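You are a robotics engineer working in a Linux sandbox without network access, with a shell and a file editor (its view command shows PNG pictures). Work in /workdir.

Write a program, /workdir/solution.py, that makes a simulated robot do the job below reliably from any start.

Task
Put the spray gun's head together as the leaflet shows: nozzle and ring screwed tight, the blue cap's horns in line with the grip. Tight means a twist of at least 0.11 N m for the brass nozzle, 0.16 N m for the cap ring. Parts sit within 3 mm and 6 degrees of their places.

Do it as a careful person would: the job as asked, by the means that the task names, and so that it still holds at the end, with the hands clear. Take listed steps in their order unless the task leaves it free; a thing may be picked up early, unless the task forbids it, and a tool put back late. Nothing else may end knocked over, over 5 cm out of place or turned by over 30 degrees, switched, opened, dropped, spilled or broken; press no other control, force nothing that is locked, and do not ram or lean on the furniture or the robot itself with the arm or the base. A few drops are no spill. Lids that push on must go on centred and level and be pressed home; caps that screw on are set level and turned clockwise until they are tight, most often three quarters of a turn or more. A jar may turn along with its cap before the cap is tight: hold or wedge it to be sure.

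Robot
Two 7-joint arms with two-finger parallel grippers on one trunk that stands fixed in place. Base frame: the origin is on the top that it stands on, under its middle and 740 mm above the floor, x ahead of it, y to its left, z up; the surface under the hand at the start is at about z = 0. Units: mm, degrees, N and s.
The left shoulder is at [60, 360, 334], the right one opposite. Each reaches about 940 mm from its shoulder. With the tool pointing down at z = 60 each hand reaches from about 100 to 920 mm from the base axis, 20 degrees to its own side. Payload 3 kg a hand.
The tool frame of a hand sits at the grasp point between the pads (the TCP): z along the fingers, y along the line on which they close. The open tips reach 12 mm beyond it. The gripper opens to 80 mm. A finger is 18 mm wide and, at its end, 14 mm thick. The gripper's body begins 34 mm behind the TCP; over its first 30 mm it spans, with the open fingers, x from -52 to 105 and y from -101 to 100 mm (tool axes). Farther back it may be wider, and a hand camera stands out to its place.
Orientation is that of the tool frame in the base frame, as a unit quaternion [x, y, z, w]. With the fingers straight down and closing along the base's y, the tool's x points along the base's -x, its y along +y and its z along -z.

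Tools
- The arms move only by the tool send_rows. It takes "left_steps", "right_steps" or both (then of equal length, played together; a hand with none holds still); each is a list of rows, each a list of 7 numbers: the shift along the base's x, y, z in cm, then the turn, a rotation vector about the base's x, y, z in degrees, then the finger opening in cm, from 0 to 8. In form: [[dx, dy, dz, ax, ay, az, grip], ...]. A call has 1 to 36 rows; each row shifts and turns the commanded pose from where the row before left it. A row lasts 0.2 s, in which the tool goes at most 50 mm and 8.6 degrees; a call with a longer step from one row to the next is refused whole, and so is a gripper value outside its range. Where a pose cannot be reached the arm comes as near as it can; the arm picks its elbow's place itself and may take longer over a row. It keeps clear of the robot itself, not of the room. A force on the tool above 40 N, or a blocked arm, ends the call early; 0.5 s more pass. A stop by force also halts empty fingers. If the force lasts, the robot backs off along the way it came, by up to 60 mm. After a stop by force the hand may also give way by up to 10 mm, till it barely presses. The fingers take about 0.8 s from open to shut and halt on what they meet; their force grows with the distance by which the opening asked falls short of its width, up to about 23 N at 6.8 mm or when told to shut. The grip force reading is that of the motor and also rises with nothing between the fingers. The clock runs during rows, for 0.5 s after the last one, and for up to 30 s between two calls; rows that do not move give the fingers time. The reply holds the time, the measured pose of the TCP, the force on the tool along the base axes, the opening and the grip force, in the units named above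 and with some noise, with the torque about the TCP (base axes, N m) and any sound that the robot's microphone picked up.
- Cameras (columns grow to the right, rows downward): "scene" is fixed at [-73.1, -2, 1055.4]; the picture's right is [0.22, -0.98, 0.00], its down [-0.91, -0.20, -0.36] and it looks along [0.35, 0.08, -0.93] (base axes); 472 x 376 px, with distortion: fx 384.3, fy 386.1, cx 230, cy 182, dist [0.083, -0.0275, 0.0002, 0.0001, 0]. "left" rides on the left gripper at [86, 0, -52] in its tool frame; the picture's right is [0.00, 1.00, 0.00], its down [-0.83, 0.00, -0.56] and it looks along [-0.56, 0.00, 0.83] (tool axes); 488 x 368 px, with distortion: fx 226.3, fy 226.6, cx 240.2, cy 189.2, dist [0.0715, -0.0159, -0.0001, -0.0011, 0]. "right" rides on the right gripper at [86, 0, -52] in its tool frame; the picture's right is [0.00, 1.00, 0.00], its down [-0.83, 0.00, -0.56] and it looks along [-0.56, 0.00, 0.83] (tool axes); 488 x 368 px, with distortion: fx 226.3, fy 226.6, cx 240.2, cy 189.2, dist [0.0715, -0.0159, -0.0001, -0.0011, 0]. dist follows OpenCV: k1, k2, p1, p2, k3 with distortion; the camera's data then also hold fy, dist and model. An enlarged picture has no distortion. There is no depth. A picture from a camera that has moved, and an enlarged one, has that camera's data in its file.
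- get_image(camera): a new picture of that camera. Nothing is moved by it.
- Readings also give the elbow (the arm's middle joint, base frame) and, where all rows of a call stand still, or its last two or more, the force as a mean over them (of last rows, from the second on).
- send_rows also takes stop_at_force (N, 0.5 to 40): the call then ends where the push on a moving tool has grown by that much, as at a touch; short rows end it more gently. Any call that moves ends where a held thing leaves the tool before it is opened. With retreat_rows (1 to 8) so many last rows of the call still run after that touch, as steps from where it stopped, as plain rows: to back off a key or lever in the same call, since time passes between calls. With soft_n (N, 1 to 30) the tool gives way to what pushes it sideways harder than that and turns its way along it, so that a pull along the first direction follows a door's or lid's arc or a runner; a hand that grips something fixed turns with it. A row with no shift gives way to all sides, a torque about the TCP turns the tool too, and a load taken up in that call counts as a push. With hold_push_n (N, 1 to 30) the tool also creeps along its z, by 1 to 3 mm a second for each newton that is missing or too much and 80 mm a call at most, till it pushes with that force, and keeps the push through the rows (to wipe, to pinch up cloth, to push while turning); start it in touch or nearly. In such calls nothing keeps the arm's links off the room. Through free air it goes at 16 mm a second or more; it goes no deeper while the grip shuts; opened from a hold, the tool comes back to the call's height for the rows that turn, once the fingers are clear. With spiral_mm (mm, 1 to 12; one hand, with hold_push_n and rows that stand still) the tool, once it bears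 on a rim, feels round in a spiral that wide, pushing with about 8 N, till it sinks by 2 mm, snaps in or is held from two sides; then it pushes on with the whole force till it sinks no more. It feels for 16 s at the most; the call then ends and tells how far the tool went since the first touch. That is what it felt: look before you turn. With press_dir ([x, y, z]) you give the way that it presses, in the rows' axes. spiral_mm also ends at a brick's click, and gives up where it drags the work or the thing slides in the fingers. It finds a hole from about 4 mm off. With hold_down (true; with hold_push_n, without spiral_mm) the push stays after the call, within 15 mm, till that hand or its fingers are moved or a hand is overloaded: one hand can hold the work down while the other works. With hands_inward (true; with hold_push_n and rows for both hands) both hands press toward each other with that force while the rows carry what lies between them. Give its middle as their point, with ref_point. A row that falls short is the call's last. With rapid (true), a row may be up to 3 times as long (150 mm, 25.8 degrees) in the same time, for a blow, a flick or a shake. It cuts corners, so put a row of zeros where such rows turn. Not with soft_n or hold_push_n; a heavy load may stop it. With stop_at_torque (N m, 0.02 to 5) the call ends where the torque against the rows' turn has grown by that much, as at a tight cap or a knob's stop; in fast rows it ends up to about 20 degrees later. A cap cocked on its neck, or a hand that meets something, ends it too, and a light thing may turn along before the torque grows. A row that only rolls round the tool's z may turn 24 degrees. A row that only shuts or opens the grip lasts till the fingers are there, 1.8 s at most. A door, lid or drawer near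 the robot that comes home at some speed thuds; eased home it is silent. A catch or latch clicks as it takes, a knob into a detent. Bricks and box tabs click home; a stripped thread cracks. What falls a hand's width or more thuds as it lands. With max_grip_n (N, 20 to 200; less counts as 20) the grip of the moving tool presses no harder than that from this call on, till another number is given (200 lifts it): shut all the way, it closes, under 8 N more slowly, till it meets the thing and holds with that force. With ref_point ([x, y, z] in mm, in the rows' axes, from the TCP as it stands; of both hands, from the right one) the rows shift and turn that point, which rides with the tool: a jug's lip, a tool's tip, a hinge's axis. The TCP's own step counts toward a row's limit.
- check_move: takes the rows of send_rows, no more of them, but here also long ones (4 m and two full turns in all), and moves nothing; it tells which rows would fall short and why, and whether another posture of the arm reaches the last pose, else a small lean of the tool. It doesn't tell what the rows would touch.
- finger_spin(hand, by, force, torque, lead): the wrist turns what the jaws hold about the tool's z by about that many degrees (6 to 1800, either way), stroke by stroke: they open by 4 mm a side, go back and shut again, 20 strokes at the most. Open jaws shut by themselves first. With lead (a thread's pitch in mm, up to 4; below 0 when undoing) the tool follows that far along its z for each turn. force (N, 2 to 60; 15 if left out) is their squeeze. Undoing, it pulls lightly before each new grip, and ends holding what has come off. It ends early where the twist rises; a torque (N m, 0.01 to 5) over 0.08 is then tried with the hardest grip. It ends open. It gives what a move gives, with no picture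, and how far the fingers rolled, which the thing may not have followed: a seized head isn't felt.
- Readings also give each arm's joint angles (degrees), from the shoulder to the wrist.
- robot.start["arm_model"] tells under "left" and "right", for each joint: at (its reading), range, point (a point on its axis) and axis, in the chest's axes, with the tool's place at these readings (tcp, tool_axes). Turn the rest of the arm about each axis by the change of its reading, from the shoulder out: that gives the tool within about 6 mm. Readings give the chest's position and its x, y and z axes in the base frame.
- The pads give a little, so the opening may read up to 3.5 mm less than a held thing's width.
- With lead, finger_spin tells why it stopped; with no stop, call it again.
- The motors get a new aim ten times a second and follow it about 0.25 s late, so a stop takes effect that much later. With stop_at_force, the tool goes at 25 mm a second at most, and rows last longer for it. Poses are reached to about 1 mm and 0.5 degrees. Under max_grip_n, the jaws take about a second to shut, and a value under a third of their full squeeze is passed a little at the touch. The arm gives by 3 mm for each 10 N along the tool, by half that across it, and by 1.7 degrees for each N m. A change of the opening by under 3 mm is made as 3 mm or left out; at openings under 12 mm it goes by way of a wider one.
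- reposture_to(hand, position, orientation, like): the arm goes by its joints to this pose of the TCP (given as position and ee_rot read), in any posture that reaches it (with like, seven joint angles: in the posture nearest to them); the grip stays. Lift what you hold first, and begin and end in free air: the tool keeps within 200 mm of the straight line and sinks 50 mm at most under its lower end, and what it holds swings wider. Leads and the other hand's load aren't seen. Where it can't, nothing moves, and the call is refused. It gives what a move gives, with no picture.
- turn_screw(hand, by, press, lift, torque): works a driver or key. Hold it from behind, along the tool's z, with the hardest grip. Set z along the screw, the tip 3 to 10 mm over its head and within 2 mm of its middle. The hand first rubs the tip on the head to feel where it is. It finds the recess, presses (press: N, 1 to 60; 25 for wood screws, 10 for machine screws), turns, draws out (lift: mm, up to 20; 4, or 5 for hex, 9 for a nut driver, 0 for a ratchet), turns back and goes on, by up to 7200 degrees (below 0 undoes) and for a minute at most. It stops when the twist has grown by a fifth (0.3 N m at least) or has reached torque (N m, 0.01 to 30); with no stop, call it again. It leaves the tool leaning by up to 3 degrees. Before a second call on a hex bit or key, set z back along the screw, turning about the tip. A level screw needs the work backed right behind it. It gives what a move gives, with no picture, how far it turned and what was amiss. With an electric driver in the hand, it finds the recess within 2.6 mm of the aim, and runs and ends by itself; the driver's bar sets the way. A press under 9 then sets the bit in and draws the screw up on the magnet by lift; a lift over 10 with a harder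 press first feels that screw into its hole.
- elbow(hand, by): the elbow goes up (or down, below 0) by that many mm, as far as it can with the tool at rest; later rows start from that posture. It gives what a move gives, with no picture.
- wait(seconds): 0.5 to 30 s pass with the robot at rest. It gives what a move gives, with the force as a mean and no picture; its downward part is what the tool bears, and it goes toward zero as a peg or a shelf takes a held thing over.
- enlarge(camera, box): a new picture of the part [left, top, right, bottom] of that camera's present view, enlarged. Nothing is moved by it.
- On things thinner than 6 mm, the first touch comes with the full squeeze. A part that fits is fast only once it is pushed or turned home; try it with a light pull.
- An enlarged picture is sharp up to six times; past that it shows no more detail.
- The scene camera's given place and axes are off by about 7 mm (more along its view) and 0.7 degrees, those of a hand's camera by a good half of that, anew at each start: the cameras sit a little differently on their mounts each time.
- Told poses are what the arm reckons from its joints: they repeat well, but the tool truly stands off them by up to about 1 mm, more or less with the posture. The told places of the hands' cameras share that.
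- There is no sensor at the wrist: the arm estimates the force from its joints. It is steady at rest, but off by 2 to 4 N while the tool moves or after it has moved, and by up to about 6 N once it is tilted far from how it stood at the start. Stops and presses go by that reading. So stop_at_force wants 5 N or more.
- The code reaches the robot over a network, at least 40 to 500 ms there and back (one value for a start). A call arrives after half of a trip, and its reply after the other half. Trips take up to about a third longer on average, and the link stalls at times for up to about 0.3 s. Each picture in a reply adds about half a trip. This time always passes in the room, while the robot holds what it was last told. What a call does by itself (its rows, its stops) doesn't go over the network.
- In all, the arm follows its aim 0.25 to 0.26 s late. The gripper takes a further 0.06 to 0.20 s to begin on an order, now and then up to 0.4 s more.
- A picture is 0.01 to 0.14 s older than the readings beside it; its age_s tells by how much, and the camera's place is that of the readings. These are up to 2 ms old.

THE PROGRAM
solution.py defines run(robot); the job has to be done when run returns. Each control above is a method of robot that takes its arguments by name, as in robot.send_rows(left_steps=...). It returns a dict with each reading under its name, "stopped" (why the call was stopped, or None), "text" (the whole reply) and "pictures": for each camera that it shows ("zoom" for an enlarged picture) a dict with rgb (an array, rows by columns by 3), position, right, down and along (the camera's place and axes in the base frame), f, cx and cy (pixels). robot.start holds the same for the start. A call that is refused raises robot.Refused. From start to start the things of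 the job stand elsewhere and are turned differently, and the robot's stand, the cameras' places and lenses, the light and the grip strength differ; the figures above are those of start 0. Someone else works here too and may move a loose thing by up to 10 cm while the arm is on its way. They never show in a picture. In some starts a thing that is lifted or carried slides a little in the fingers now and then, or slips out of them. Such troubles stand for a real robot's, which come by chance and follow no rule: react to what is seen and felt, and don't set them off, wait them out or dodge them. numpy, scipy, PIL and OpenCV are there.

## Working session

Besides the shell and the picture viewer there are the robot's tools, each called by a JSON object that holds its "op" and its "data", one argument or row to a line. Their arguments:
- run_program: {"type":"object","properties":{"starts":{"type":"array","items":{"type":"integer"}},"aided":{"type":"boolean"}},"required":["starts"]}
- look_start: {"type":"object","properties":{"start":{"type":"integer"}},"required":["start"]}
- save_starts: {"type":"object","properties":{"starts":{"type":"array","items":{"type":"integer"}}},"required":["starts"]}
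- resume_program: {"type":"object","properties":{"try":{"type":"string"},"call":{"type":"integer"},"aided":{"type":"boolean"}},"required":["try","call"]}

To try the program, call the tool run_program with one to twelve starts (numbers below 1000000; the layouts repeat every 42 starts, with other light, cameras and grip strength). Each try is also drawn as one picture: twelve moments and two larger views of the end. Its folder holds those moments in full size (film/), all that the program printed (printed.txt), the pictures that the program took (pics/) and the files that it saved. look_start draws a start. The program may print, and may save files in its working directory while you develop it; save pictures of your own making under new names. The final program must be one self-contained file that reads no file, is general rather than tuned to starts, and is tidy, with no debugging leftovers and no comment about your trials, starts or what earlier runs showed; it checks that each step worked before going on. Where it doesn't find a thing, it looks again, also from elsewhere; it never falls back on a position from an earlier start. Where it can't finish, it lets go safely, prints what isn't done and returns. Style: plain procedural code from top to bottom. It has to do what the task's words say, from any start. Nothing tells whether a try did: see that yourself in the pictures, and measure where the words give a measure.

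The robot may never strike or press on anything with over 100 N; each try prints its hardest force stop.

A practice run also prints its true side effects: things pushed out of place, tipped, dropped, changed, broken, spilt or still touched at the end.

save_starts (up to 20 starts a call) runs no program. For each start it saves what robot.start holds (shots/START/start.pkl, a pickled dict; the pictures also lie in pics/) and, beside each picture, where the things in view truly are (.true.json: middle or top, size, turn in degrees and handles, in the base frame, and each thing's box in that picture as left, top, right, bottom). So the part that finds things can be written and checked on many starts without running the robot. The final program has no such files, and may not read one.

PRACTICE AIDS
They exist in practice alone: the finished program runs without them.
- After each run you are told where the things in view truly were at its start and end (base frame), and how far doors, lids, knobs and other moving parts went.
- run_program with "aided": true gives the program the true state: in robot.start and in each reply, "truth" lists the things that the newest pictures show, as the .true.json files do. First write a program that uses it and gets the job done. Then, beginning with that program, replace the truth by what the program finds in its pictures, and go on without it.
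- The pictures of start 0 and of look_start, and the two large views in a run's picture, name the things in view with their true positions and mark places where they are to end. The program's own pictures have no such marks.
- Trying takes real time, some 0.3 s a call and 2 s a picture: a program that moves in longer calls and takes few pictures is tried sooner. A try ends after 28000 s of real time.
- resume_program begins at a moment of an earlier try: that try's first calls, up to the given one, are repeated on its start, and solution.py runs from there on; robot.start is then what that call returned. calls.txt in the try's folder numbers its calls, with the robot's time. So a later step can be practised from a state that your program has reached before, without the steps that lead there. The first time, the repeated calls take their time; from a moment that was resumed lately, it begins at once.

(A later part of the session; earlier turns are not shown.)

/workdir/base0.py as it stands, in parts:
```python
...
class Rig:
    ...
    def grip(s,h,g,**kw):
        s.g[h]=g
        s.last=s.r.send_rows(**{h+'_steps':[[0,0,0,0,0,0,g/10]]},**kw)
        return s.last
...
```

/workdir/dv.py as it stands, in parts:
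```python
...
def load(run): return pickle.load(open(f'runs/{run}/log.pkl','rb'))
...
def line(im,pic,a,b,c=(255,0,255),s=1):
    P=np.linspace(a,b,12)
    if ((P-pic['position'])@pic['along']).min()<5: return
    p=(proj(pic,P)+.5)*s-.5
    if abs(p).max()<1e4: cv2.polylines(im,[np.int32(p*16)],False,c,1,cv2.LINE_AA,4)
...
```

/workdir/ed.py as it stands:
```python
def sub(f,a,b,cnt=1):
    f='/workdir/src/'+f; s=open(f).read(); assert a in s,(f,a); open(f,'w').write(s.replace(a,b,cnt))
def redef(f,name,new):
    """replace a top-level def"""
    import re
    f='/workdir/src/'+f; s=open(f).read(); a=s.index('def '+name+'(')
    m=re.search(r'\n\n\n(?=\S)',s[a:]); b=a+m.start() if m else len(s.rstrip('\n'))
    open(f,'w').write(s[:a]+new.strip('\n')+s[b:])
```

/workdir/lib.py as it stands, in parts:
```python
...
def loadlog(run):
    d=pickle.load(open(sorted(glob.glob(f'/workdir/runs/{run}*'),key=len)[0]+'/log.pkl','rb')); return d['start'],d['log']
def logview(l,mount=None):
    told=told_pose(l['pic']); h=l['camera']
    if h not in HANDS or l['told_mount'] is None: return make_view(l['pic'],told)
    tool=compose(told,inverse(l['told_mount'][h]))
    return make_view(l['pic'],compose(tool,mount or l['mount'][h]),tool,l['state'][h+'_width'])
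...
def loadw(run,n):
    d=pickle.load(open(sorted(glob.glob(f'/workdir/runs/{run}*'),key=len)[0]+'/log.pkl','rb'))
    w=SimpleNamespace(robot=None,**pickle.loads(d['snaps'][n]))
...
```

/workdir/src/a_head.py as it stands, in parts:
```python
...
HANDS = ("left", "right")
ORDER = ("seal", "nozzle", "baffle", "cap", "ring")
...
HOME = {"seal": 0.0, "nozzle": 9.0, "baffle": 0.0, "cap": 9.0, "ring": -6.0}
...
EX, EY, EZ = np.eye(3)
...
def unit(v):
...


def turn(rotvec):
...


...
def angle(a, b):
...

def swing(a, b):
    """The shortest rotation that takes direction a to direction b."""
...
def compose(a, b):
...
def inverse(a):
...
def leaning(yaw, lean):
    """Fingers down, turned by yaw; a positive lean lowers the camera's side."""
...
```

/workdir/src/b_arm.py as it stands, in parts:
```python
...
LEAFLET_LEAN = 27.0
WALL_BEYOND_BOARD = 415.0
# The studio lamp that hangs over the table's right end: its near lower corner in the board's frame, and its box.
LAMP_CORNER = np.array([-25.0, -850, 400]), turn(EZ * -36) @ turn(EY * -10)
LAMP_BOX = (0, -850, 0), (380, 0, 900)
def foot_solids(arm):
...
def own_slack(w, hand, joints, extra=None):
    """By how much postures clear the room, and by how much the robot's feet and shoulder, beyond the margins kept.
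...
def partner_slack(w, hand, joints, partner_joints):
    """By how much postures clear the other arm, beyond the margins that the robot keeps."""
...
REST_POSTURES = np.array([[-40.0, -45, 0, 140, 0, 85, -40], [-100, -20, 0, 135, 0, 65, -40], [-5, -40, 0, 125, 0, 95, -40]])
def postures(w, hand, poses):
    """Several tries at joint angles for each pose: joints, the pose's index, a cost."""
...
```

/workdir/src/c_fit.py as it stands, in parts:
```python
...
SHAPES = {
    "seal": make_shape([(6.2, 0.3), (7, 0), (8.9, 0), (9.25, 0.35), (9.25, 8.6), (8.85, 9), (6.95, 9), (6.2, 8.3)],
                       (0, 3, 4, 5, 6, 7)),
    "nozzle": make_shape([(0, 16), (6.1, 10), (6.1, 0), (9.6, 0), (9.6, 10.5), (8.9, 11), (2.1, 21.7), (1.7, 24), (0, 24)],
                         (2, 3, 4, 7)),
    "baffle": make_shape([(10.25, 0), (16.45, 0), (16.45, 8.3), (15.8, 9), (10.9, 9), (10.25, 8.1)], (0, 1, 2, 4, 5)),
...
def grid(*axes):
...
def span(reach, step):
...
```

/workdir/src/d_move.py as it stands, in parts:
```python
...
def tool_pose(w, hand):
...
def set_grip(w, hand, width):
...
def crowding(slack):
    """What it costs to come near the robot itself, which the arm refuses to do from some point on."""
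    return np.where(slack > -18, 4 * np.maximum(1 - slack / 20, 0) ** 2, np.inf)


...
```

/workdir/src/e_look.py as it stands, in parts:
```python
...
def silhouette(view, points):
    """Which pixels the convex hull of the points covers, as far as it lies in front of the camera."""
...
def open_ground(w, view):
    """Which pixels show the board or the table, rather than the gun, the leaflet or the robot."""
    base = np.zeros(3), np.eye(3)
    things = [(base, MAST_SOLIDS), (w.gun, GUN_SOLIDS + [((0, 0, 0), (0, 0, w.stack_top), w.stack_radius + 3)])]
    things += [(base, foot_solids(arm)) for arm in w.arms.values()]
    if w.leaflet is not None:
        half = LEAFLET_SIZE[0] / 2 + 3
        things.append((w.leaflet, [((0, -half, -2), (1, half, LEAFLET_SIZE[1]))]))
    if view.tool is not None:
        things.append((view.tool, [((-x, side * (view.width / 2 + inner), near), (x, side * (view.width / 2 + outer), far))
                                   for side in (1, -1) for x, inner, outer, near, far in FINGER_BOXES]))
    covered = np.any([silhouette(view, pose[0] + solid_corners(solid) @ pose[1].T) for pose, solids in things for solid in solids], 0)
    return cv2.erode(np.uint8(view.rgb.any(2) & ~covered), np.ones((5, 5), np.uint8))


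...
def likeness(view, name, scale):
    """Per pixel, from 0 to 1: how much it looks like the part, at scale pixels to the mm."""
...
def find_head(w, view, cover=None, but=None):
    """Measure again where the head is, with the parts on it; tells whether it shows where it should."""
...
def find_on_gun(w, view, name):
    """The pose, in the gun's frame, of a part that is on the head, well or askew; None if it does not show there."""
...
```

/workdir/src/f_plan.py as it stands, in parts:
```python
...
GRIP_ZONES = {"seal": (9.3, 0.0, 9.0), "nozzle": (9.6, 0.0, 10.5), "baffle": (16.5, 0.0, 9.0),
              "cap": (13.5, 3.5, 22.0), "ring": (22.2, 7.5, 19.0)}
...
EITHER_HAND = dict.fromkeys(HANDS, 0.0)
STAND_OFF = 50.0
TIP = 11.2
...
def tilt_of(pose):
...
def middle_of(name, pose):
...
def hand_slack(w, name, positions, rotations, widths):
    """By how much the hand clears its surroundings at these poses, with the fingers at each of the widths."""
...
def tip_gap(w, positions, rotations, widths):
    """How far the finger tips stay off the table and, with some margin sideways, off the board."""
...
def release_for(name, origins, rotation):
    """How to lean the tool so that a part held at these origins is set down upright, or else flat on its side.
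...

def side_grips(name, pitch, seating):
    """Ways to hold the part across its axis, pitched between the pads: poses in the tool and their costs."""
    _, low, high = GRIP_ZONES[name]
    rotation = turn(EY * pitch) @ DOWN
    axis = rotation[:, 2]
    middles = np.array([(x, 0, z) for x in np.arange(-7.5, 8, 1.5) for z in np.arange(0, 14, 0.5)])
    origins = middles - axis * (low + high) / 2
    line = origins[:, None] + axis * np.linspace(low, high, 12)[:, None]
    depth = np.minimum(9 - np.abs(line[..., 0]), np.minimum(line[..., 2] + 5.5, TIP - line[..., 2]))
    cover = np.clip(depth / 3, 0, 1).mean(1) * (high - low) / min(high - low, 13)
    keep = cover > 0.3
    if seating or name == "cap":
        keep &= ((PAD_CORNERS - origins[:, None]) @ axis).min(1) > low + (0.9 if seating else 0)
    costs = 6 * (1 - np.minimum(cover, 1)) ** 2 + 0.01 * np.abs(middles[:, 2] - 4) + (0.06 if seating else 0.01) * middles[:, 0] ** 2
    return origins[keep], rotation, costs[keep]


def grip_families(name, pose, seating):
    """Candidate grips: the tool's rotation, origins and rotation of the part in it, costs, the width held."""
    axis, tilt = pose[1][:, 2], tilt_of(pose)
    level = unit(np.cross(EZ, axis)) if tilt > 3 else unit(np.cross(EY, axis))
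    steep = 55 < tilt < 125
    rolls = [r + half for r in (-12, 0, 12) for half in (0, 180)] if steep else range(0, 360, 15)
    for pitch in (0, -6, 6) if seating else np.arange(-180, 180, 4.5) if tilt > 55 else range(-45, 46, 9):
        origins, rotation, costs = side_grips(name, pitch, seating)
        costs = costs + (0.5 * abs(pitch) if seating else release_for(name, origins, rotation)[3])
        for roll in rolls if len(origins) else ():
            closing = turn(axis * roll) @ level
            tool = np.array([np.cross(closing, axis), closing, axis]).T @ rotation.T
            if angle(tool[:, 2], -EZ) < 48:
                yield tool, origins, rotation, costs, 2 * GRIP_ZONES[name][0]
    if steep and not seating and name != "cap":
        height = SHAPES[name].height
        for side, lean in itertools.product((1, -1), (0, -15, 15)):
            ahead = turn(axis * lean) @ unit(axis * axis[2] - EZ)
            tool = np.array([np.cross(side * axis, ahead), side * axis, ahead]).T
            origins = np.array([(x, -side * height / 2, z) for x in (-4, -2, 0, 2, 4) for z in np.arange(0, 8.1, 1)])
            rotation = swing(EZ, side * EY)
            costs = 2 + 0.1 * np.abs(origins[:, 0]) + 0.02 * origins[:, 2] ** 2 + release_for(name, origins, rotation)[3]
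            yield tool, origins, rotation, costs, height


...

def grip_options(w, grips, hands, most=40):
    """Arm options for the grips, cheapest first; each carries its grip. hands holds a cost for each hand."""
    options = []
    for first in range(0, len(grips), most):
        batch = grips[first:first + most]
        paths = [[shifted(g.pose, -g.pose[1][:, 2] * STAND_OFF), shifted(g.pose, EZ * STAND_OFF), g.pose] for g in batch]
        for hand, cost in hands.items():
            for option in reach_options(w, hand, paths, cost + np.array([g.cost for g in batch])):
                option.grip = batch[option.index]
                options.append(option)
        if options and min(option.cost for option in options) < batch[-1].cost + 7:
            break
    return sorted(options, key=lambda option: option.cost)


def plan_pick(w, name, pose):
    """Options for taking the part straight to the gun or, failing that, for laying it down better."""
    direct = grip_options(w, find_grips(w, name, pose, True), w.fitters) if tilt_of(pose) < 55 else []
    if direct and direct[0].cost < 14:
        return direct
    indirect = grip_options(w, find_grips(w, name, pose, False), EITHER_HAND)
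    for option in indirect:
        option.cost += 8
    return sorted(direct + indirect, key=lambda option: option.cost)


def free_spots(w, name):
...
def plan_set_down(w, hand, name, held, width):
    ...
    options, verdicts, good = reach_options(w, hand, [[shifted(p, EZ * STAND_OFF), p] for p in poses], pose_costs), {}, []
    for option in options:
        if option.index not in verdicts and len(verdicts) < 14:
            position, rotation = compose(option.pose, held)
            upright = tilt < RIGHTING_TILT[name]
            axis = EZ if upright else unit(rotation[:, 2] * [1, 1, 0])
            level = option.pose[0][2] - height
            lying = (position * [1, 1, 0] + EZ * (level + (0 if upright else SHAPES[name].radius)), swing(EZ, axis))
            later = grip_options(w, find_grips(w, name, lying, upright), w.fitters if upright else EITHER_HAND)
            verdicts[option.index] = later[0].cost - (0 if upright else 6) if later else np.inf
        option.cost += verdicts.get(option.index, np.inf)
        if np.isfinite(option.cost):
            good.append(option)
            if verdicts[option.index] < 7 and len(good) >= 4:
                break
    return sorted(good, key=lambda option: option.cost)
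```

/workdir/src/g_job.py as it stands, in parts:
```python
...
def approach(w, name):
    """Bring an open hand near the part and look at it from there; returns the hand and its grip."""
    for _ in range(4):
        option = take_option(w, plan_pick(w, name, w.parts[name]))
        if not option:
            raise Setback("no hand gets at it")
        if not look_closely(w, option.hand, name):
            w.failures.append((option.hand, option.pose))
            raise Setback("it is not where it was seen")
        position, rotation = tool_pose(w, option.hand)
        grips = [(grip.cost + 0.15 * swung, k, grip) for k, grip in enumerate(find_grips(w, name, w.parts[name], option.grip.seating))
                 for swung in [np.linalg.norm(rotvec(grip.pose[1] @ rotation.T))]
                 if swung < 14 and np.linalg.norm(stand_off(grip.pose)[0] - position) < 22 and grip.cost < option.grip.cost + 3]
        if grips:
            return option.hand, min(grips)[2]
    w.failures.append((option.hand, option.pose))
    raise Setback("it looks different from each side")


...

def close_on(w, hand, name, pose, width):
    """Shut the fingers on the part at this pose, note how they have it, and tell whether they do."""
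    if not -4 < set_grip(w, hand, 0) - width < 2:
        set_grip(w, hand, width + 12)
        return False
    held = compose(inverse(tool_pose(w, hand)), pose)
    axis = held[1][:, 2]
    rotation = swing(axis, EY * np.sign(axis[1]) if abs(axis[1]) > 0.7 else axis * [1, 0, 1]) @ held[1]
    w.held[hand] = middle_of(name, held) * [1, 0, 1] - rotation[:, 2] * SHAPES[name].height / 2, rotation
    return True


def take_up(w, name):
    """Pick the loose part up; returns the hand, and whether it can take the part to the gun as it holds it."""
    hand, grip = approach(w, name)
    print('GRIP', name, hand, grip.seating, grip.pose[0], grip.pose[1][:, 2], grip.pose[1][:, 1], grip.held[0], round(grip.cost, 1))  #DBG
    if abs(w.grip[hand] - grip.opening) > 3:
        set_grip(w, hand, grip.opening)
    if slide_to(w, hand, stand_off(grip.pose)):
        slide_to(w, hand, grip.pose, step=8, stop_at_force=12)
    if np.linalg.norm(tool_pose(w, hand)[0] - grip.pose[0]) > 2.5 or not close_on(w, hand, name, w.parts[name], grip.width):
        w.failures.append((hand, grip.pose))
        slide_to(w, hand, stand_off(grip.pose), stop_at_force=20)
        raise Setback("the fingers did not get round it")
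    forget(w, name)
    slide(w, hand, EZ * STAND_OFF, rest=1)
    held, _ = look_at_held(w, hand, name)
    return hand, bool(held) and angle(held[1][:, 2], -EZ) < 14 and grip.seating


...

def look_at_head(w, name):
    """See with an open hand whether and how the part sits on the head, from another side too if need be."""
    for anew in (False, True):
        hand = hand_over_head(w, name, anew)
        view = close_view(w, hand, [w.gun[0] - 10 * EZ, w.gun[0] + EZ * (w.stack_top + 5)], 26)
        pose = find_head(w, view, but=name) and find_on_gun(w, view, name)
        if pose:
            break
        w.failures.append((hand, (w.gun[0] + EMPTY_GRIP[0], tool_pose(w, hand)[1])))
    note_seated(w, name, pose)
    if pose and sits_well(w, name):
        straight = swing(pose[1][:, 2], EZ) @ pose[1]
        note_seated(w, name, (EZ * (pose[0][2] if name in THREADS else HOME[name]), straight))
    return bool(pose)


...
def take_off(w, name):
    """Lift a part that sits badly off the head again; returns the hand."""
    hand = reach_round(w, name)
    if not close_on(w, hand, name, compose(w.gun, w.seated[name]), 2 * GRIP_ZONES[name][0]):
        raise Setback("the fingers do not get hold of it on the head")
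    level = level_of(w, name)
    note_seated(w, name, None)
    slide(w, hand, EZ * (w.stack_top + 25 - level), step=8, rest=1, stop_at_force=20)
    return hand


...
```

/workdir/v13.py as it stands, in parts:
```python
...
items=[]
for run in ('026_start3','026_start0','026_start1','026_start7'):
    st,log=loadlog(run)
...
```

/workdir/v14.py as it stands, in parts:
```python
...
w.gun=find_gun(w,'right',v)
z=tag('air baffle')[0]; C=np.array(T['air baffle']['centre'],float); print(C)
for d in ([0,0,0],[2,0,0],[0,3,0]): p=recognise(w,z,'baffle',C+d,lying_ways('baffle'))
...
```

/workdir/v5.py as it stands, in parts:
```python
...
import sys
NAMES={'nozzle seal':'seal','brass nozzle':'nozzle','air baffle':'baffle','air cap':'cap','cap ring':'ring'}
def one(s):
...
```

```bash
cd /workdir && python3 - <<'E'
from ed import *
s=open('src/f_plan.py').read()
a=s.index('def grip_families'); b=s.index('def grip_options')
s=s[:a]+'''def across_grips(name, pose, pitches, seating):
    """Grips across the part's axis; each is the tool's rotation, origins of the part in it, their costs and the width held."""
    axis, tilt = pose[1][:, 2], tilt_of(pose)
    level = unit(np.cross(EZ, axis)) if tilt > 3 else unit(np.cross(EY, axis))
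    rolls = [r + half for r in (-12, 0, 12) for half in (0, 180)] if 55 < tilt < 125 else range(0, 360, 15)
    for pitch in pitches:
        origins, rotation, costs = side_grips(name, pitch, seating)
        costs = costs + (0.5 * abs(pitch) if seating else release_for(name, origins, rotation)[3])
        for roll in rolls if len(origins) else ():
            closing = turn(axis * roll) @ level
            tool = np.array([np.cross(closing, axis), closing, axis]).T @ rotation.T
            if angle(tool[:, 2], -EZ) < 48:
                yield tool, origins, costs, 2 * GRIP_ZONES[name][0]


def seating_grips(name, pose):
    """Grips with which the part can be put on the gun."""
    return across_grips(name, pose, (0, -6, 6) if tilt_of(pose) < 55 else (), True)


def turning_grips(name, pose):
    """Grips with which the part can be stood up, or at least be laid down better."""
    axis, height = pose[1][:, 2], SHAPES[name].height
    yield from across_grips(name, pose, np.arange(-180, 180, 4.5) if tilt_of(pose) > 55 else range(-45, 46, 9), False)
    for side, lean in itertools.product((1, -1), (0, -15, 15)) if 55 < tilt_of(pose) < 125 and name != "cap" else ():
        ahead = turn(axis * lean) @ unit(axis * axis[2] - EZ)
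        origins = grid(span(4, 2), [-side * height / 2], range(9))
        costs = 2 + 0.1 * np.abs(origins[:, 0]) + 0.02 * origins[:, 2] ** 2 + release_for(name, origins, swing(EZ, side * EY))[3]
        yield np.array([np.cross(side * axis, ahead), side * axis, ahead]).T, origins, costs, height


def carrying_grips(name, pose):
    """Grips at any angle to the part, good only for carrying it out of a tight place."""
    offsets = grid(span(3, 3), [0], range(10))
    for yaw, lean, roll in grid(range(0, 360, 15), span(36, 12), span(24, 12)):
        tool = leaning(yaw, lean) @ turn(EX * roll)
        hull = SHAPES[name].hull @ pose[1].T @ tool
        left, right = (hull[side * hull[:, 1] > (side * hull[:, 1]).max() - 1.5].mean(0) for side in (1, -1))
        costs = 10 + (angle(left - right, EY) / 15) ** 2 + 0.1 * np.abs(offsets[:, 0]) + 0.05 * (offsets[:, 2] - 3) ** 2
        yield tool, offsets - (left + right) / 2, costs, np.ptp(hull[:, 1])


def find_grips(w, name, pose, family):
    """Those grips of a family that touch nothing else, cheapest first."""
    grips = []
    for tool, origins, costs, width in family(name, pose):
        positions = pose[0] - origins @ tool.T
        for play, extra in ((14, 0.0), (8, 0.7)):
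            widths = (width - 1, width + play)
            gap = tip_gap(w, positions, tool, widths)
            cost = np.where((gap > 1.0) & (costs < 25), costs + extra + 0.5 * np.clip(2 - gap, 0, 1), np.inf)
            k = cost.argmin()
            if not np.isfinite(cost[k]):
                continue
            way = positions[k] + np.array([0 * EZ, -tool[:, 2] * STAND_OFF / 2, -tool[:, 2] * STAND_OFF, EZ * 25, EZ * STAND_OFF])
            slack = hand_slack(w, name, way, np.tile(tool, (5, 1, 1)), widths).min()
            if slack > 0:
                grips.append(SimpleNamespace(
                    pose=(positions[k], tool), width=width, opening=width + play, family=family,
                    cost=cost[k] + 1.5 * np.clip(1 - slack / 8, 0, 1) + (angle(tool[:, 2], -EZ) / 45) ** 2))
                break
    return sorted(grips, key=lambda grip: grip.cost)


'''+s[b:]
open('src/f_plan.py','w').write(s)
redef('f_plan.py','plan_pick','''
def plan_pick(w, name, pose):
    """Options for taking the part straight to the gun or, where those are poor, for laying it down better."""
    options = []
    for family, hands, extra, enough in ((seating_grips, w.fitters, 0, 14), (turning_grips, EITHER_HAND, 8, 33),
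                                         (carrying_grips, EITHER_HAND, 16, 0)):
        options += grip_options(w, find_grips(w, name, pose, family), {hand: cost + extra for hand, cost in hands.items()})
        if any(option.cost < enough for option in options):
            break
    return sorted(options, key=lambda option: option.cost)
''')
sub('f_plan.py','later = grip_options(w, find_grips(w, name, lying, upright), w.fitters if upright else EITHER_HAND)','''grips = find_grips(w, name, lying, seating_grips if upright else turning_grips)
            later = grip_options(w, grips, w.fitters if upright else EITHER_HAND)''')
sub('g_job.py','option.grip.seating','option.grip.family')
sub('g_job.py','hand, grip.seating, grip.pose[0], grip.pose[1][:, 2], grip.pose[1][:, 1], grip.held[0],','hand, grip.family is seating_grips, grip.family.__name__, grip.pose[0], grip.pose[1][:, 2], grip.pose[1][:, 1], compose(inverse(grip.pose), w.parts[name])[0],')
sub('g_job.py','and grip.seating','and grip.family is seating_grips')
redef('g_job.py','close_on','''
def close_on(w, hand, name, pose, least, most):
    """Shut the fingers on the part at this pose, and tell by their opening whether they have it; note how."""
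    if not least < set_grip(w, hand, 0) < most:
        set_grip(w, hand, most + 10)
        return False
    held = compose(inverse(tool_pose(w, hand)), pose)
    axis = held[1][:, 2]
    square = EY * np.sign(axis[1]) if abs(axis[1]) > 0.7 else axis * [1, 0, 1]
    rotation = swing(axis, square) @ held[1] if angle(axis, square) < 14 else held[1]
    origin = middle_of(name, held) - rotation[:, 2] * SHAPES[name].height / 2
    across = (origin + SHAPES[name].hull @ rotation.T)[:, 1]
    w.held[hand] = origin - EY * (across.min() + across.max()) / 2, rotation
    return True
''')
sub('g_job.py','''    if np.linalg.norm(tool_pose(w, hand)[0] - grip.pose[0]) > 2.5 or not close_on(w, hand, name, w.parts[name], grip.width):''',
'''    widths = (4, grip.width + 4) if grip.family is carrying_grips else (grip.width - 4, grip.width + 2)
    if np.linalg.norm(tool_pose(w, hand)[0] - grip.pose[0]) > 2.5 or not close_on(w, hand, name, w.parts[name], *widths):''')
sub('g_job.py','''    if not close_on(w, hand, name, compose(w.gun, w.seated[name]), 2 * GRIP_ZONES[name][0]):''','''    width = 2 * GRIP_ZONES[name][0]
    if not close_on(w, hand, name, compose(w.gun, w.seated[name]), width - 4, width + 2):''')
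sub('e_look.py','''    things += [(base, foot_solids(arm)) for arm in w.arms.values()]
''','''    things += [(base, foot_solids(arm)) for arm in w.arms.values()] + [(w.board, OFF_THE_TABLE)]
''')
sub('b_arm.py','''WALL_BEYOND_BOARD = 415.0
''','''WALL_BEYOND_BOARD = 415.0
OFF_THE_TABLE = [((-1500, -1500, -5), (-375, 1500, 0)), ((WALL_BEYOND_BOARD, -1500, 0), (1500, 1500, 10))]
''')
E
cat > t9.py <<'E'
from t8 import *
def state(run,name,k=-1):
    d=pickle.load(open(f'runs/{run}/log.pkl','rb'))
    w=loadw(run,sorted(d['snaps'])[k]); w.failures=[]
    for a in w.arms.values(): a.blocked=[]
    w.parts=next(l['parts'] for l in d['log'] if l['parts'] and len(l['parts'])>=4 and name in l['parts'])
    return w
if __name__=='__main__':
  for run,name in (('028_start21','seal'),('028_start18','nozzle'),('028_start18','cap'),('028_start24','nozzle'),('028_start41','nozzle'),('028_start7','cap'),('028_start19','ring')):
    w=state(run,name); t=time.time()
    opts=plan_pick(w,name,w.parts[name]); print('==',run,name,len(opts),'%.1fs'%(time.time()-t),w.fitters)
    for o in opts[:4]: print('  ',o.hand,o.grip.family.__name__,'%.1f %.1f'%(o.cost,o.grip.cost),'z',o.pose[1][:,2],'y',o.pose[1][:,1],'w%.1f'%o.grip.width,o.joints.round(),'axis in tool',o.pose[1].T@w.parts[name][1][:,2])
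E
python3 t9.py
```

```text
== 028_start21 seal 0 10.2s {'left': np.float64(3.8735535765619833), 'right': np.float64(0.0)}
== 028_start18 nozzle 297 9.5s {'left': np.float64(0.7785391123735302), 'right': np.float64(0.0)}
   right carrying_grips 29.1 11.9 z [-0.05 -0.2  -0.98] y [ 0.25  0.94 -0.21] w25.9 [ 60.  33.  -5. 110.  -1.  48.  71.] axis in tool [ 0.03  0.97 -0.22]
   right carrying_grips 29.4 11.9 z [-0.05 -0.2  -0.98] y [-0.25 -0.94  0.21] w25.9 [  57.   33.   -3.  110.   -4.   48. -107.] axis in tool [-0.03 -0.97 -0.22]
   right carrying_grips 29.7 12.6 z [-0.2  -0.35 -0.91] y [-0.87  0.5   0.  ] w21.4 [52. 40.  2. 97. -4. 67. -4.] axis in tool [-0.87  0.28 -0.4 ]
   right carrying_grips 29.8 12.6 z [-0.44 -0.1  -0.89] y [ 0.17  0.97 -0.19] w25.9 [47. 40.  1. 98. 16. 66. 51.] axis in tool [ 0.03  0.98 -0.21]
== 028_start18 cap 156 2.4s {'left': np.float64(0.7785391123735302), 'right': np.float64(0.0)}
   right turning_grips 25.0 14.4 z [ 0.15 -0.19 -0.97] y [-0.09  0.97 -0.21] w27.0 [ 56.  39.  -4. 102. -16.  44.  59.] axis in tool [-0.97 -0.    0.23]
   right turning_grips 25.0 14.4 z [ 0.15 -0.19 -0.97] y [-0.09  0.97 -0.21] w27.0 [ 59.  39.  -8. 102. -13.  43.  57.] axis in tool [-0.97 -0.    0.23]
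   right turning_grips 25.2 14.8 z [ 0.23 -0.18 -0.96] y [-0.09  0.97 -0.21] w27.0 [ 63.  38. -10. 105. -17.  39.  62.] axis in tool [-0.95 -0.    0.31]
   right turning_grips 25.3 14.2 z [ 0.13  0.01 -0.99] y [-0.07  1.    0.  ] w27.0 [ 56.  35.  -6. 112.  -5.  27.  51.] axis in tool [-0.97 -0.    0.23]
== 028_start24 nozzle 101 9.3s {'left': np.float64(0.0)}
   left carrying_grips 29.0 12.2 z [-0.14 -0.25 -0.96] y [ 0.29 -0.93  0.2 ] w26.0 [  61.   45.    5.   93.   19.   33. -116.] axis in tool [-0.17 -0.97 -0.16]
   left carrying_grips 29.0 12.2 z [-0.14 -0.25 -0.96] y [ 0.29 -0.93  0.2 ] w26.0 [  62.   45.    3.   93.   21.   34. -116.] axis in tool [-0.17 -0.97 -0.16]
   left carrying_grips 29.3 12.1 z [-0.2  -0.05 -0.98] y [ 0.26 -0.97  0.  ] w25.6 [  64.   53.    0.   77.   14.   54. -110.] axis in tool [-0.17 -0.98  0.04]
   left carrying_grips 29.4 12.3 z [-0.29 -0.29 -0.91] y [ 0.71 -0.71  0.  ] w26.4 [ 60.  48.   3.  88.  33.  42. -98.] axis in tool [ 0.32 -0.94 -0.13]
== 028_start41 nozzle 39 9.0s {'left': np.float64(0.6583500193109968), 'right': np.float64(0.0)}
   right carrying_grips 34.8 15.3 z [-0.51  0.29 -0.81] y [0.5  0.87 0.  ] w24.9 [ 38.  13.  -6. 149.  47.  47.  20.] axis in tool [0.58 0.7  0.42]
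   left carrying_grips 34.9 14.8 z [-0.15  0.15 -0.98] y [-0.71 -0.71  0.  ] w21.9 [  58.   27.    4.  121.    2.   43. -165.] axis in tool [-0.85 -0.49  0.18]
   left carrying_grips 34.9 13.7 z [-0.2   0.35 -0.91] y [0.87 0.5  0.  ] w21.2 [ 61.  35.   1. 107.   0.  62.   2.] axis in tool [0.89 0.25 0.39]
   left carrying_grips 35.1 13.7 z [-0.2   0.35 -0.91] y [-0.87 -0.5   0.  ] w21.2 [  57.   35.    6.  107.   -3.   62. -176.] axis in tool [-0.89 -0.25  0.39]
== 028_start7 cap 120 1.6s {'left': np.float64(0.832177382228596), 'right': np.float64(0.0)}
   right turning_grips 17.2 3.0 z [-0.08  0.72 -0.69] y [0.99 0.11 0.  ] w27.0 [  1.  11. -19. 163.  63.  52.   6.] axis in tool [-0.76  0.   -0.65]
   right turning_grips 18.0 5.2 z [-0.24  0.7  -0.67] y [ 0.97  0.13 -0.21] w27.0 [ -4.  12. -13. 159.  50.  55.  23.] axis in tool [-0.76  0.   -0.65]
   right turning_grips 18.2 3.4 z [-0.07  0.66 -0.75] y [0.99 0.11 0.  ] w27.0 [  4.   7. -18. 166.  64.  47.   8.] axis in tool [-0.81 -0.   -0.59]
   right turning_grips 18.4 3.8 z [-0.24  0.45 -0.86] y [-0.97 -0.13  0.21] w27.0 [  11.    2.  -15.  166.   45.   38. -141.] axis in tool [ 0.92 -0.   -0.38]
== 028_start19 ring 54 0.9s {'left': np.float64(0.0), 'right': np.float64(0.08450831203517639)}
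   right seating_grips 9.9 0.5 z [ 0.01  0.21 -0.98] y [-0.68  0.72  0.15] w44.4 [ 106.   11.  -96.  170.   71.   24. -102.] axis in tool [ 0. -0. -1.]
   right seating_grips 9.9 0.5 z [ 0.01  0.21 -0.98] y [-0.47  0.86  0.18] w44.4 [106.  10. -97. 170.  70.  23. -87.] axis in tool [ 0.  0. -1.]
   right seating_grips 12.2 0.5 z [ 0.01  0.21 -0.98] y [-0.88 -0.46 -0.11] w44.4 [ 106.   10.  -97.  170.   71.   24. -177.] axis in tool [-0.  0. -1.]
   left seating_grips 14.9 3.7 z [ 0.03  0.11 -0.99] y [0.97 0.22 0.05] w44.4 [68. 64.  3. 54. -7. 67. -4.] axis in tool [-0.1  -0.   -0.99]
```

```bash
cd /workdir && python3 - <<'E'
from ed import *
sub('f_plan.py','range(-45, 46, 9), False)','range(-90, 91, 9), False)')
sub('f_plan.py','''    line = origins[:, None] + axis * np.linspace(low, high, 12)[:, None]
    depth = np.minimum(9 - np.abs(line[..., 0]), np.minimum(line[..., 2] + 5.5, TIP - line[..., 2]))
''','''    depth = depth_on_pad(origins[:, None] + axis * np.linspace(low, high, 12)[:, None])
''')
sub('f_plan.py','''def side_grips(''','''def depth_on_pad(points):
    """How far points in the tool's frame lie inside the outline of a pad."""
    return np.minimum(9 - np.abs(points[..., 0]), np.minimum(points[..., 2] + 5.5, TIP - points[..., 2]))


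def side_grips(''')
redef('f_plan.py','carrying_grips','''
def carrying_grips(name, pose):
    """Grips at any angle to the part, good only for carrying it out of a tight place."""
    offsets = grid(span(7.5, 2.5), [0], np.arange(0, 11, 1.2))
    for yaw, lean, roll in grid(range(0, 360, 15), span(39, 13), span(26, 13)):
        tool = leaning(yaw, lean) @ turn(EX * roll)
        hull = SHAPES[name].hull @ pose[1].T @ tool
        left, right = (hull[side * hull[:, 1] > (side * hull[:, 1]).max() - 1].mean(0) for side in (1, -1))
        origins = offsets - (left + right) / 2
        depth = np.minimum(depth_on_pad(origins + left), depth_on_pad(origins + right))
        keep = depth > 1
        if keep.any():
            costs = 10 + (angle(left - right, EY) / 15) ** 2 + 6 * np.clip(1 - depth / 6, 0, 1) ** 2
            yield tool, origins[keep], costs[keep], np.ptp(hull[:, 1])
''')
E
python3 t9.py | cut -c1-200
```

```text
== 028_start21 seal 2 13.1s {'left': np.float64(3.8735535765619833), 'right': np.float64(0.0)}
   left turning_grips 37.5 4.4 z [-0.16 -0.21 -0.97] y [ 0.19 -0.97  0.18] w18.6 [-72.  27.  76. 166. 137. -21.  56.] axis in tool [-0.81  0.   -0.59]
   left turning_grips 38.5 4.4 z [-0.16 -0.21 -0.97] y [ 0.19 -0.97  0.18] w18.6 [-74.  29.  78. 167. 133. -22.  61.] axis in tool [-0.81  0.   -0.59]
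== 028_start18 nozzle 322 9.9s {'left': np.float64(0.7785391123735302), 'right': np.float64(0.0)}
   right carrying_grips 29.3 12.1 z [-0.42 -0.11 -0.9 ] y [-0.26  0.97  0.  ] w26.5 [46. 40.  3. 98. 13. 65. 25.] axis in tool [-0.42  0.88 -0.22]
   right carrying_grips 29.5 12.1 z [-0.42 -0.11 -0.9 ] y [-0.26  0.97  0.  ] w26.5 [31. 42. 19. 98.  1. 64. 32.] axis in tool [-0.42  0.88 -0.22]
   right carrying_grips 29.7 12.4 z [-0.22 -0.38 -0.9 ] y [-0.87  0.5   0.  ] w21.4 [53. 42.  2. 94. -4. 70. -4.] axis in tool [-0.86  0.28 -0.43]
   right carrying_grips 29.7 12.5 z [-0.06 -0.22 -0.97] y [ 0.25  0.94 -0.22] w26.0 [ 61.  33.  -5. 110.  -2.  50.  72.] axis in tool [ 0.03  0.97 -0.24]
== 028_start18 cap 156 2.3s {'left': np.float64(0.7785391123735302), 'right': np.float64(0.0)}
   right turning_grips 25.0 14.4 z [ 0.15 -0.19 -0.97] y [-0.09  0.97 -0.21] w27.0 [ 56.  39.  -4. 102. -16.  44.  59.] axis in tool [-0.97 -0.    0.23]
   right turning_grips 25.0 14.4 z [ 0.15 -0.19 -0.97] y [-0.09  0.97 -0.21] w27.0 [ 59.  39.  -8. 102. -13.  43.  57.] axis in tool [-0.97 -0.    0.23]
   right turning_grips 25.2 14.8 z [ 0.23 -0.18 -0.96] y [-0.09  0.97 -0.21] w27.0 [ 63.  38. -10. 105. -17.  39.  62.] axis in tool [-0.95 -0.    0.31]
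   right turning_grips 25.3 14.2 z [ 0.13  0.01 -0.99] y [-0.07  1.    0.  ] w27.0 [ 56.  35.  -6. 112.  -5.  27.  51.] axis in tool [-0.97 -0.    0.23]
== 028_start24 nozzle 78 9.4s {'left': np.float64(0.0)}
   left carrying_grips 28.9 11.4 z [-0.31 -0.31 -0.9 ] y [ 0.71 -0.71  0.  ] w26.4 [  58.   48.    4.   89.   35.   42. -101.] axis in tool [ 0.31 -0.94 -0.14]
   left carrying_grips 28.9 11.4 z [-0.31 -0.31 -0.9 ] y [ 0.71 -0.71  0.  ] w26.4 [  60.   48.    1.   88.   37.   42. -102.] axis in tool [ 0.31 -0.94 -0.14]
   left carrying_grips 29.2 11.4 z [-0.31 -0.31 -0.9 ] y [ 0.71 -0.71  0.  ] w26.4 [ 35.  53.  32.  90.   1.  36. -82.] axis in tool [ 0.31 -0.94 -0.14]
   left carrying_grips 29.7 11.4 z [-0.31 -0.31 -0.9 ] y [ 0.71 -0.71  0.  ] w26.4 [ 29.  57.  38.  90.  -9.  37. -76.] axis in tool [ 0.31 -0.94 -0.14]
== 028_start41 nozzle 25 9.1s {'left': np.float64(0.6583500193109968), 'right': np.float64(0.0)}
   left carrying_grips 35.0 14.9 z [-0.16  0.16 -0.97] y [-0.71 -0.71  0.  ] w21.9 [  58.   28.    4.  120.    2.   45. -165.] axis in tool [-0.85 -0.49  0.19]
   right carrying_grips 35.4 14.6 z [-0.06 -0.22 -0.97] y [-0.25 -0.94  0.22] w26.2 [ 12.   9.  35. 155. -21.  32. -99.] axis in tool [-0.51 -0.84 -0.2 ]
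   right carrying_grips 35.8 14.6 z [-0.06 -0.22 -0.97] y [-0.25 -0.94  0.22] w26.2 [  35.    7.   13.  155.  -15.   31. -103.] axis in tool [-0.51 -0.84 -0.2 ]
   right carrying_grips 35.9 14.6 z [-0.06 -0.22 -0.97] y [-0.25 -0.94  0.22] w26.2 [ -7.  12.  52. 154. -30.  34. -93.] axis in tool [-0.51 -0.84 -0.2 ]
== 028_start7 cap 120 1.5s {'left': np.float64(0.832177382228596), 'right': np.float64(0.0)}
   right turning_grips 17.2 3.0 z [-0.08  0.72 -0.69] y [0.99 0.11 0.  ] w27.0 [  1.  11. -19. 163.  63.  52.   6.] axis in tool [-0.76  0.   -0.65]
   right turning_grips 18.0 5.2 z [-0.24  0.7  -0.67] y [ 0.97  0.13 -0.21] w27.0 [ -4.  12. -13. 159.  50.  55.  23.] axis in tool [-0.76  0.   -0.65]
   right turning_grips 18.2 3.4 z [-0.07  0.66 -0.75] y [0.99 0.11 0.  ] w27.0 [  4.   7. -18. 166.  64.  47.   8.] axis in tool [-0.81 -0.   -0.59]
   right turning_grips 18.4 3.8 z [-0.24  0.45 -0.86] y [-0.97 -0.13  0.21] w27.0 [  11.    2.  -15.  166.   45.   38. -141.] axis in tool [ 0.92 -0.   -0.38]
== 028_start19 ring 54 0.8s {'left': np.float64(0.0), 'right': np.float64(0.08450831203517639)}
   right seating_grips 9.9 0.5 z [ 0.01  0.21 -0.98] y [-0.68  0.72  0.15] w44.4 [ 106.   11.  -96.  170.   71.   24. -102.] axis in tool [ 0. -0. -1.]
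   right seating_grips 9.9 0.5 z [ 0.01  0.21 -0.98] y [-0.47  0.86  0.18] w44.4 [106.  10. -97. 170.  70.  23. -87.] axis in tool [ 0.  0. -1.]
   right seating_grips 12.2 0.5 z [ 0.01  0.21 -0.98] y [-0.88 -0.46 -0.11] w44.4 [ 106.   10.  -97.  170.   71.   24. -177.] axis in tool [-0.  0. -1.]
   left seating_grips 14.9 3.7 z [ 0.03  0.11 -0.99] y [0.97 0.22 0.05] w44.4 [68. 64.  3. 54. -7. 67. -4.] axis in tool [-0.1  -0.   -0.99]
```

```bash
cd /workdir && cat > t11.py <<'E'
from t9 import *
w=state('028_start21','seal'); name='seal'; pose=w.parts[name]
for fam in (turning_grips,carrying_grips):
    g=find_grips(w,name,pose,fam); print(fam.__name__,len(g))
    Z=np.array([x.pose[1][:,2] for x in g]); print(Z.min(0),Z.max(0))
    for h in HANDS:
        j,o,c=postures(w,h,[x.pose for x in g])
        if len(j):
            room,own=own_slack(w,h,j); P=np.array([partner_slack(w,h,j,r) for r in REST_POSTURES]); ps=P.max(0); k=np.argsort(-np.minimum(np.minimum(room,own),ps))[:6]
            print(h,len(j))
            for i in k: print('   room %.0f own %.0f'%(room[i],own[i]),P[:,i].round(),'c %.1f'%c[i],'gc %.1f'%g[o[i]].cost,g[o[i]].pose[1][:,2],g[o[i]].pose[1][:,1],j[i].round())
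E
python3 t11.py
```

```text
turning_grips 40
[-0.58 -0.26 -1.  ] [ 0.69  0.25 -0.72]
left 8
   room 48 own 6 [406. 432. 399.] c 16.9 gc 4.4 [-0.16 -0.21 -0.97] [ 0.19 -0.97  0.18] [-39.  24.  48. 167. 128.  -6.  71.]
   room 47 own 6 [406. 432. 400.] c 16.5 gc 4.4 [-0.16 -0.21 -0.97] [ 0.19 -0.97  0.18] [-38.  25.  47. 166. 132.  -6.  65.]
   room 48 own 0 [303. 298. 339.] c 16.9 gc 1.9 [-0.02  0.   -1.  ] [-0. -1.  0.] [ 43.  17. -10. 169. 144.   6.  69.]
   room 73 own -5 [446. 464. 442.] c 10.5 gc 7.7 [-0.58 -0.26 -0.77] [-0.19  0.97 -0.18] [ 105.  -27. -128.  171.  -30.   37.   20.]
   room 60 own -5 [225. 207. 277.] c 8.6 gc 7.7 [-0.58 -0.26 -0.77] [-0.19  0.97 -0.18] [-101.  -35.  120.  166.   64.   61.  -44.]
   room 73 own -5 [381. 372. 395.] c 8.5 gc 7.7 [-0.58 -0.26 -0.77] [-0.19  0.97 -0.18] [ 19.  13. -14. 170.  34.  38. -23.]
right 173
   room -4 own -15 [-18.  11.  -1.] c 0.8 gc 6.0 [-0.45  0.25 -0.86] [0.19 0.97 0.18] [39. 63. 40. 91. -8. 33. 75.]
   room 54 own 0 [-54. -66. -26.] c 1.7 gc 1.9 [-0.02  0.   -1.  ] [-0. -1.  0.] [ 43.  67.  47.  82. -54.  55. -76.]
   room 49 own -21 [-56. -58. -26.] c 11.9 gc 5.3 [-0.45 -0.25 -0.86] [-0.19  0.97 -0.18] [59. 75. 28. 49. -6. 82. 66.]
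   room 35 own -31 [-50. -26. -29.] c 0.9 gc 1.7 [-0.33  0.   -0.94] [ 0.  1. -0.] [ 48.  63.  35.  79. -17.  52.  79.]
   room 12 own -32 [-25.  12. -14.] c 0.8 gc 3.8 [-0.31  0.23 -0.92] [0.19 0.97 0.18] [ 45.  58.  34.  93. -13.  30.  84.]
   room 6 own -15 [-61. -39. -38.] c 0.8 gc 6.0 [-0.45  0.25 -0.86] [0.19 0.97 0.18] [67. 52.  8. 89. 40. 40. 49.]
carrying_grips 32
[-0.22 -0.3  -1.  ] [ 0.63  0.3  -0.78]
left 6
   room 69 own -3 [195. 184. 247.] c 22.3 gc 15.1 [ 0.06  0.22 -0.97] [-0.25 -0.94 -0.22] [-91. -26. 152. 170. 138.   5.  88.]
   room 71 own -3 [194. 182. 246.] c 22.1 gc 15.1 [ 0.06  0.22 -0.97] [-0.25 -0.94 -0.22] [-90. -26. 151. 170. 137.   5.  90.]
   room 72 own -3 [194. 182. 245.] c 22.1 gc 15.1 [ 0.06  0.22 -0.97] [-0.25 -0.94 -0.22] [-90. -27. 151. 170. 137.   5.  90.]
   room 47 own -4 [293. 287. 333.] c 17.2 gc 14.2 [ 0.  0. -1.] [-0. -1.  0.] [ 48.  18. -14. 169. 147.   8.  67.]
   room 115 own -53 [445. 471. 449.] c 25.3 gc 14.5 [ 0.09 -0.3  -0.95] [-0.87  0.44 -0.22] [  99.  -32. -143.  170. -155.    7. -190.]
   room 115 own -53 [445. 471. 449.] c 25.3 gc 14.5 [ 0.09 -0.3  -0.95] [-0.87  0.44 -0.22] [  99.  -32. -143.  170. -155.    7. -190.]
right 153
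   room 54 own -4 [-57. -68. -24.] c 1.7 gc 14.2 [ 0.  0. -1.] [-0. -1.  0.] [ 43.  67.  46.  82. -55.  55. -75.]
   room -2 own -29 [-58. -34. -54.] c 4.1 gc 14.4 [ 0.09  0.3  -0.95] [-0.87 -0.44 -0.22] [ 91.  50. -12.  99.  24.  14. -57.]
   room 1 own -29 [-58. -34. -51.] c 4.1 gc 14.4 [ 0.09  0.3  -0.95] [-0.87 -0.44 -0.22] [ 90.  50. -11.  99.  22.  14. -55.]
   room 46 own -29 [-58. -34. -36.] c 4.1 gc 14.4 [ 0.09  0.3  -0.95] [-0.87 -0.44 -0.22] [ 73.  49.   5. 100. -16.  13. -28.]
   room 41 own -29 [-58. -34. -36.] c 4.1 gc 14.4 [ 0.09  0.3  -0.95] [-0.87 -0.44 -0.22] [ 70.  50.   7.  99. -22.  14. -24.]
   room 20 own -29 [-58. -34. -36.] c 1.6 gc 14.4 [ 0.09  0.3  -0.95] [-0.87 -0.44 -0.22] [ 46.  58.  33.  95. -63.  27.  -1.]
```

```bash
cd /workdir && python3 - <<'E'
from ed import *
sub('d_move.py','slack > -18','slack > -30')
E
cat > v15.py <<'E'
from lib import *
import sys
TN={'seal':'nozzle seal','nozzle':'brass nozzle','baffle':'air baffle','cap':'air cap','ring':'cap ring'}
res={}
for run in ('026_start0','026_start1','026_start3','026_start7','028_start2','028_start7','028_start18','028_start19','028_start24','028_start33','028_start41'):
    st,log=loadlog(run); seen=set()
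    for l in log:
        if l['by']!='look_at_head': continue
        view=logview(l); w=SimpleNamespace(gun=l['gun'],seated=l['seated'])
        top=max([ORDER.index(n) for n in l['seated']]+[-1])
        if (top,round(l['seated'][ORDER[top]][0][2]) if top>=0 else 0) in seen: continue
        seen.add((top,round(l['seated'][ORDER[top]][0][2]) if top>=0 else 0))
        for k in (top,top+1):
            if not 0<=k<5: continue
            name=ORDER[k]; shape=SHAPES[name]; pose=compose(w.gun,l['seated'].get(name,(EZ*HOME[name],np.eye(3))))
            scale=view.focal/np.linalg.norm(pose[0]-view.pose[0]); al=likeness(view,name,scale)
            m=silhouette(view,pose[0]+shape.hull@pose[1].T)
            res.setdefault((name,k==top),[]).append(round(float(al[m].mean()),2))
for k,v in sorted(res.items()): print(k,sorted(v))
E
python3 v15.py
```

```text
('baffle', False) [0.0, 0.0, 0.0, 0.0, 0.0, 0.0, 0.0, 0.0, 0.0, 0.0, 0.0, 0.0, 0.0, 0.0, 0.0, 0.0, 0.0, 0.0, 0.0, 0.0, 0.0, 0.01]
('baffle', True) [0.59, 0.59, 0.61, 0.63, 0.65, 0.66, 0.66, 0.67]
('cap', False) [0.0, 0.0, 0.0, 0.0, 0.0, 0.0, 0.0, 0.0]
('cap', True) [0.81, 0.81, 0.81, 0.81, 0.82, 0.82, 0.82, 0.86]
('nozzle', False) [0.0, 0.0, 0.0, 0.0, 0.0, 0.0, 0.0, 0.0, 0.01, 0.01, 0.02]
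('nozzle', True) [0.0, 0.0, 0.0, 0.74, 0.77, 0.79, 0.8, 0.81, 0.81, 0.81, 0.82, 0.83, 0.84, 0.84, 0.84, 0.86, 0.89, 0.89, 0.9, 0.9, 0.9, 0.9]
('ring', False) [0.01, 0.01, 0.01, 0.01, 0.02, 0.02, 0.02, 0.04]
('ring', True) [0.02, 0.1, 0.11, 0.23, 0.26, 0.35, 0.38, 0.47, 0.48, 0.49, 0.52, 0.52, 0.53, 0.53, 0.55, 0.56, 0.6]
('seal', True) [0.0, 0.06, 0.09, 0.1, 0.11, 0.18, 0.22, 0.26, 0.29, 0.35, 0.73]
```

```bash
cd /workdir && cat > v16.py <<'E'
from lib import *
import sys,io,contextlib
from multiprocessing import Pool
def one(run):
    st,log=loadlog(run); seen=set(); out=[]
    for l in log:
        if l['by']!='look_at_head': continue
        view=logview(l); w=SimpleNamespace(gun=l['gun'],seated=l['seated'])
        top=max([ORDER.index(n) for n in l['seated']]+[-1])
        if top in seen or top not in (0,3,4): continue
        seen.add(top); name='seal' if top==0 else 'ring'
        b=io.StringIO()
        with contextlib.redirect_stdout(b):
            find_head(w,view,but=name); find_on_gun(w,view,name)
        out.append((name,top!=3,run,b.getvalue().split('\n')[1]))
    return out
with Pool(4) as p:
    R=sum(p.map(one,('026_start0','026_start1','026_start3','026_start7','028_start2','028_start7','028_start18','028_start19','028_start24','028_start33','028_start41')),[])
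for r in sorted(R): print(*r)
E
OMP_NUM_THREADS=1 python3 v16.py; nproc
```

```text
ring False 026_start0    on gun ring [ 1.52  0.38 -7.6 ] [  2.05 -24.53   0.45] 0.32
ring False 026_start1    on gun ring [-4.23 -1.61 -8.75] [6.22 2.55 0.16] 0.19
ring False 026_start3    on gun ring [ -2.87   0.27 -10.98] [14.13 18.48  0.68] 0.21
ring False 026_start7    on gun ring [ 0.32  0.03 -8.83] [ 1.72 -2.08  0.  ] 0.19
ring False 028_start19    on gun ring [ -2.19   1.46 -10.31] [13.69 10.99 -0.25] 0.22
ring False 028_start2    on gun ring [-0.04 -0.56 -9.67] [-1.53 -0.    0.  ] 0.2
ring False 028_start33    on gun ring [  6.3    3.71 -10.56] [  4.11 -12.62   0.25] 0.26
ring False 028_start7    on gun ring [-0.28 -0.18 -8.64] [-1.06  1.54 -0.  ] 0.19
ring True 026_start0    on gun ring [ 0.18  0.16 -1.19] [ 0.06 -0.49  0.  ] 0.63
ring True 026_start1    on gun ring [-0.08 -0.1  -0.85] [-0.56  0.14 -0.  ] 0.71
ring True 026_start3    on gun ring [ 0.02  0.01 -1.01] [-0.45  0.38 -0.  ] 0.73
ring True 026_start7    on gun ring [-0.3  -0.18 -0.56] [-0.5  -0.15 -0.  ] 0.82
ring True 028_start19    on gun ring [-0.03  0.17 -0.83] [ 0.06  0.6  -0.  ] 0.71
ring True 028_start2    on gun ring [ 0.17 -0.14 -1.12] [-1.11  0.22 -0.  ] 0.68
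ring True 028_start33    on gun ring [ 0.07  0.14 -0.63] [ 0.51  0.84 -0.  ] 0.73
ring True 028_start7    on gun ring [-0.16 -0.1  -0.8 ] [-0.17 -0.09 -0.  ] 0.8
seal True 026_start0    on gun seal [-0.1  -0.39  0.69] [ 0.49 -2.05 -0.  ] 0.71
seal True 026_start1    on gun seal [-0.11 -0.76  0.41] [-1.08 -2.53 -0.  ] 0.65
seal True 026_start3    on gun seal [-0.16 -0.63  1.12] [-0.39 -2.29 -0.  ] 0.64
seal True 026_start7    on gun seal [-0.37 -0.44  1.29] [-0.62 -1.75 -0.  ] 0.73
seal True 028_start18    on gun seal [0.35 0.1  0.41] [ 0.3   1.13 -0.  ] 0.76
seal True 028_start19    on gun seal [ 0.21 -0.32  0.65] [ 0.12  1.58 -0.  ] 0.71
seal True 028_start2    on gun seal [ 0.07 -0.61  0.86] [ 0.42 -1.66 -0.  ] 0.64
seal True 028_start24    on gun seal [ 0.35 -0.44  0.68] [-1.62  1.01  0.  ] 0.56
seal True 028_start33    on gun seal [ 0.67 -0.    0.85] [-1.04  1.65 -0.  ] 0.62
seal True 028_start41    on gun seal [-0.05 -0.41  0.8 ] [ 1.24 -0.9  -0.  ] 0.58
seal True 028_start7    on gun seal [-0.34 -0.62  0.89] [ 0.07 -2.22  0.  ] 0.71
2
```

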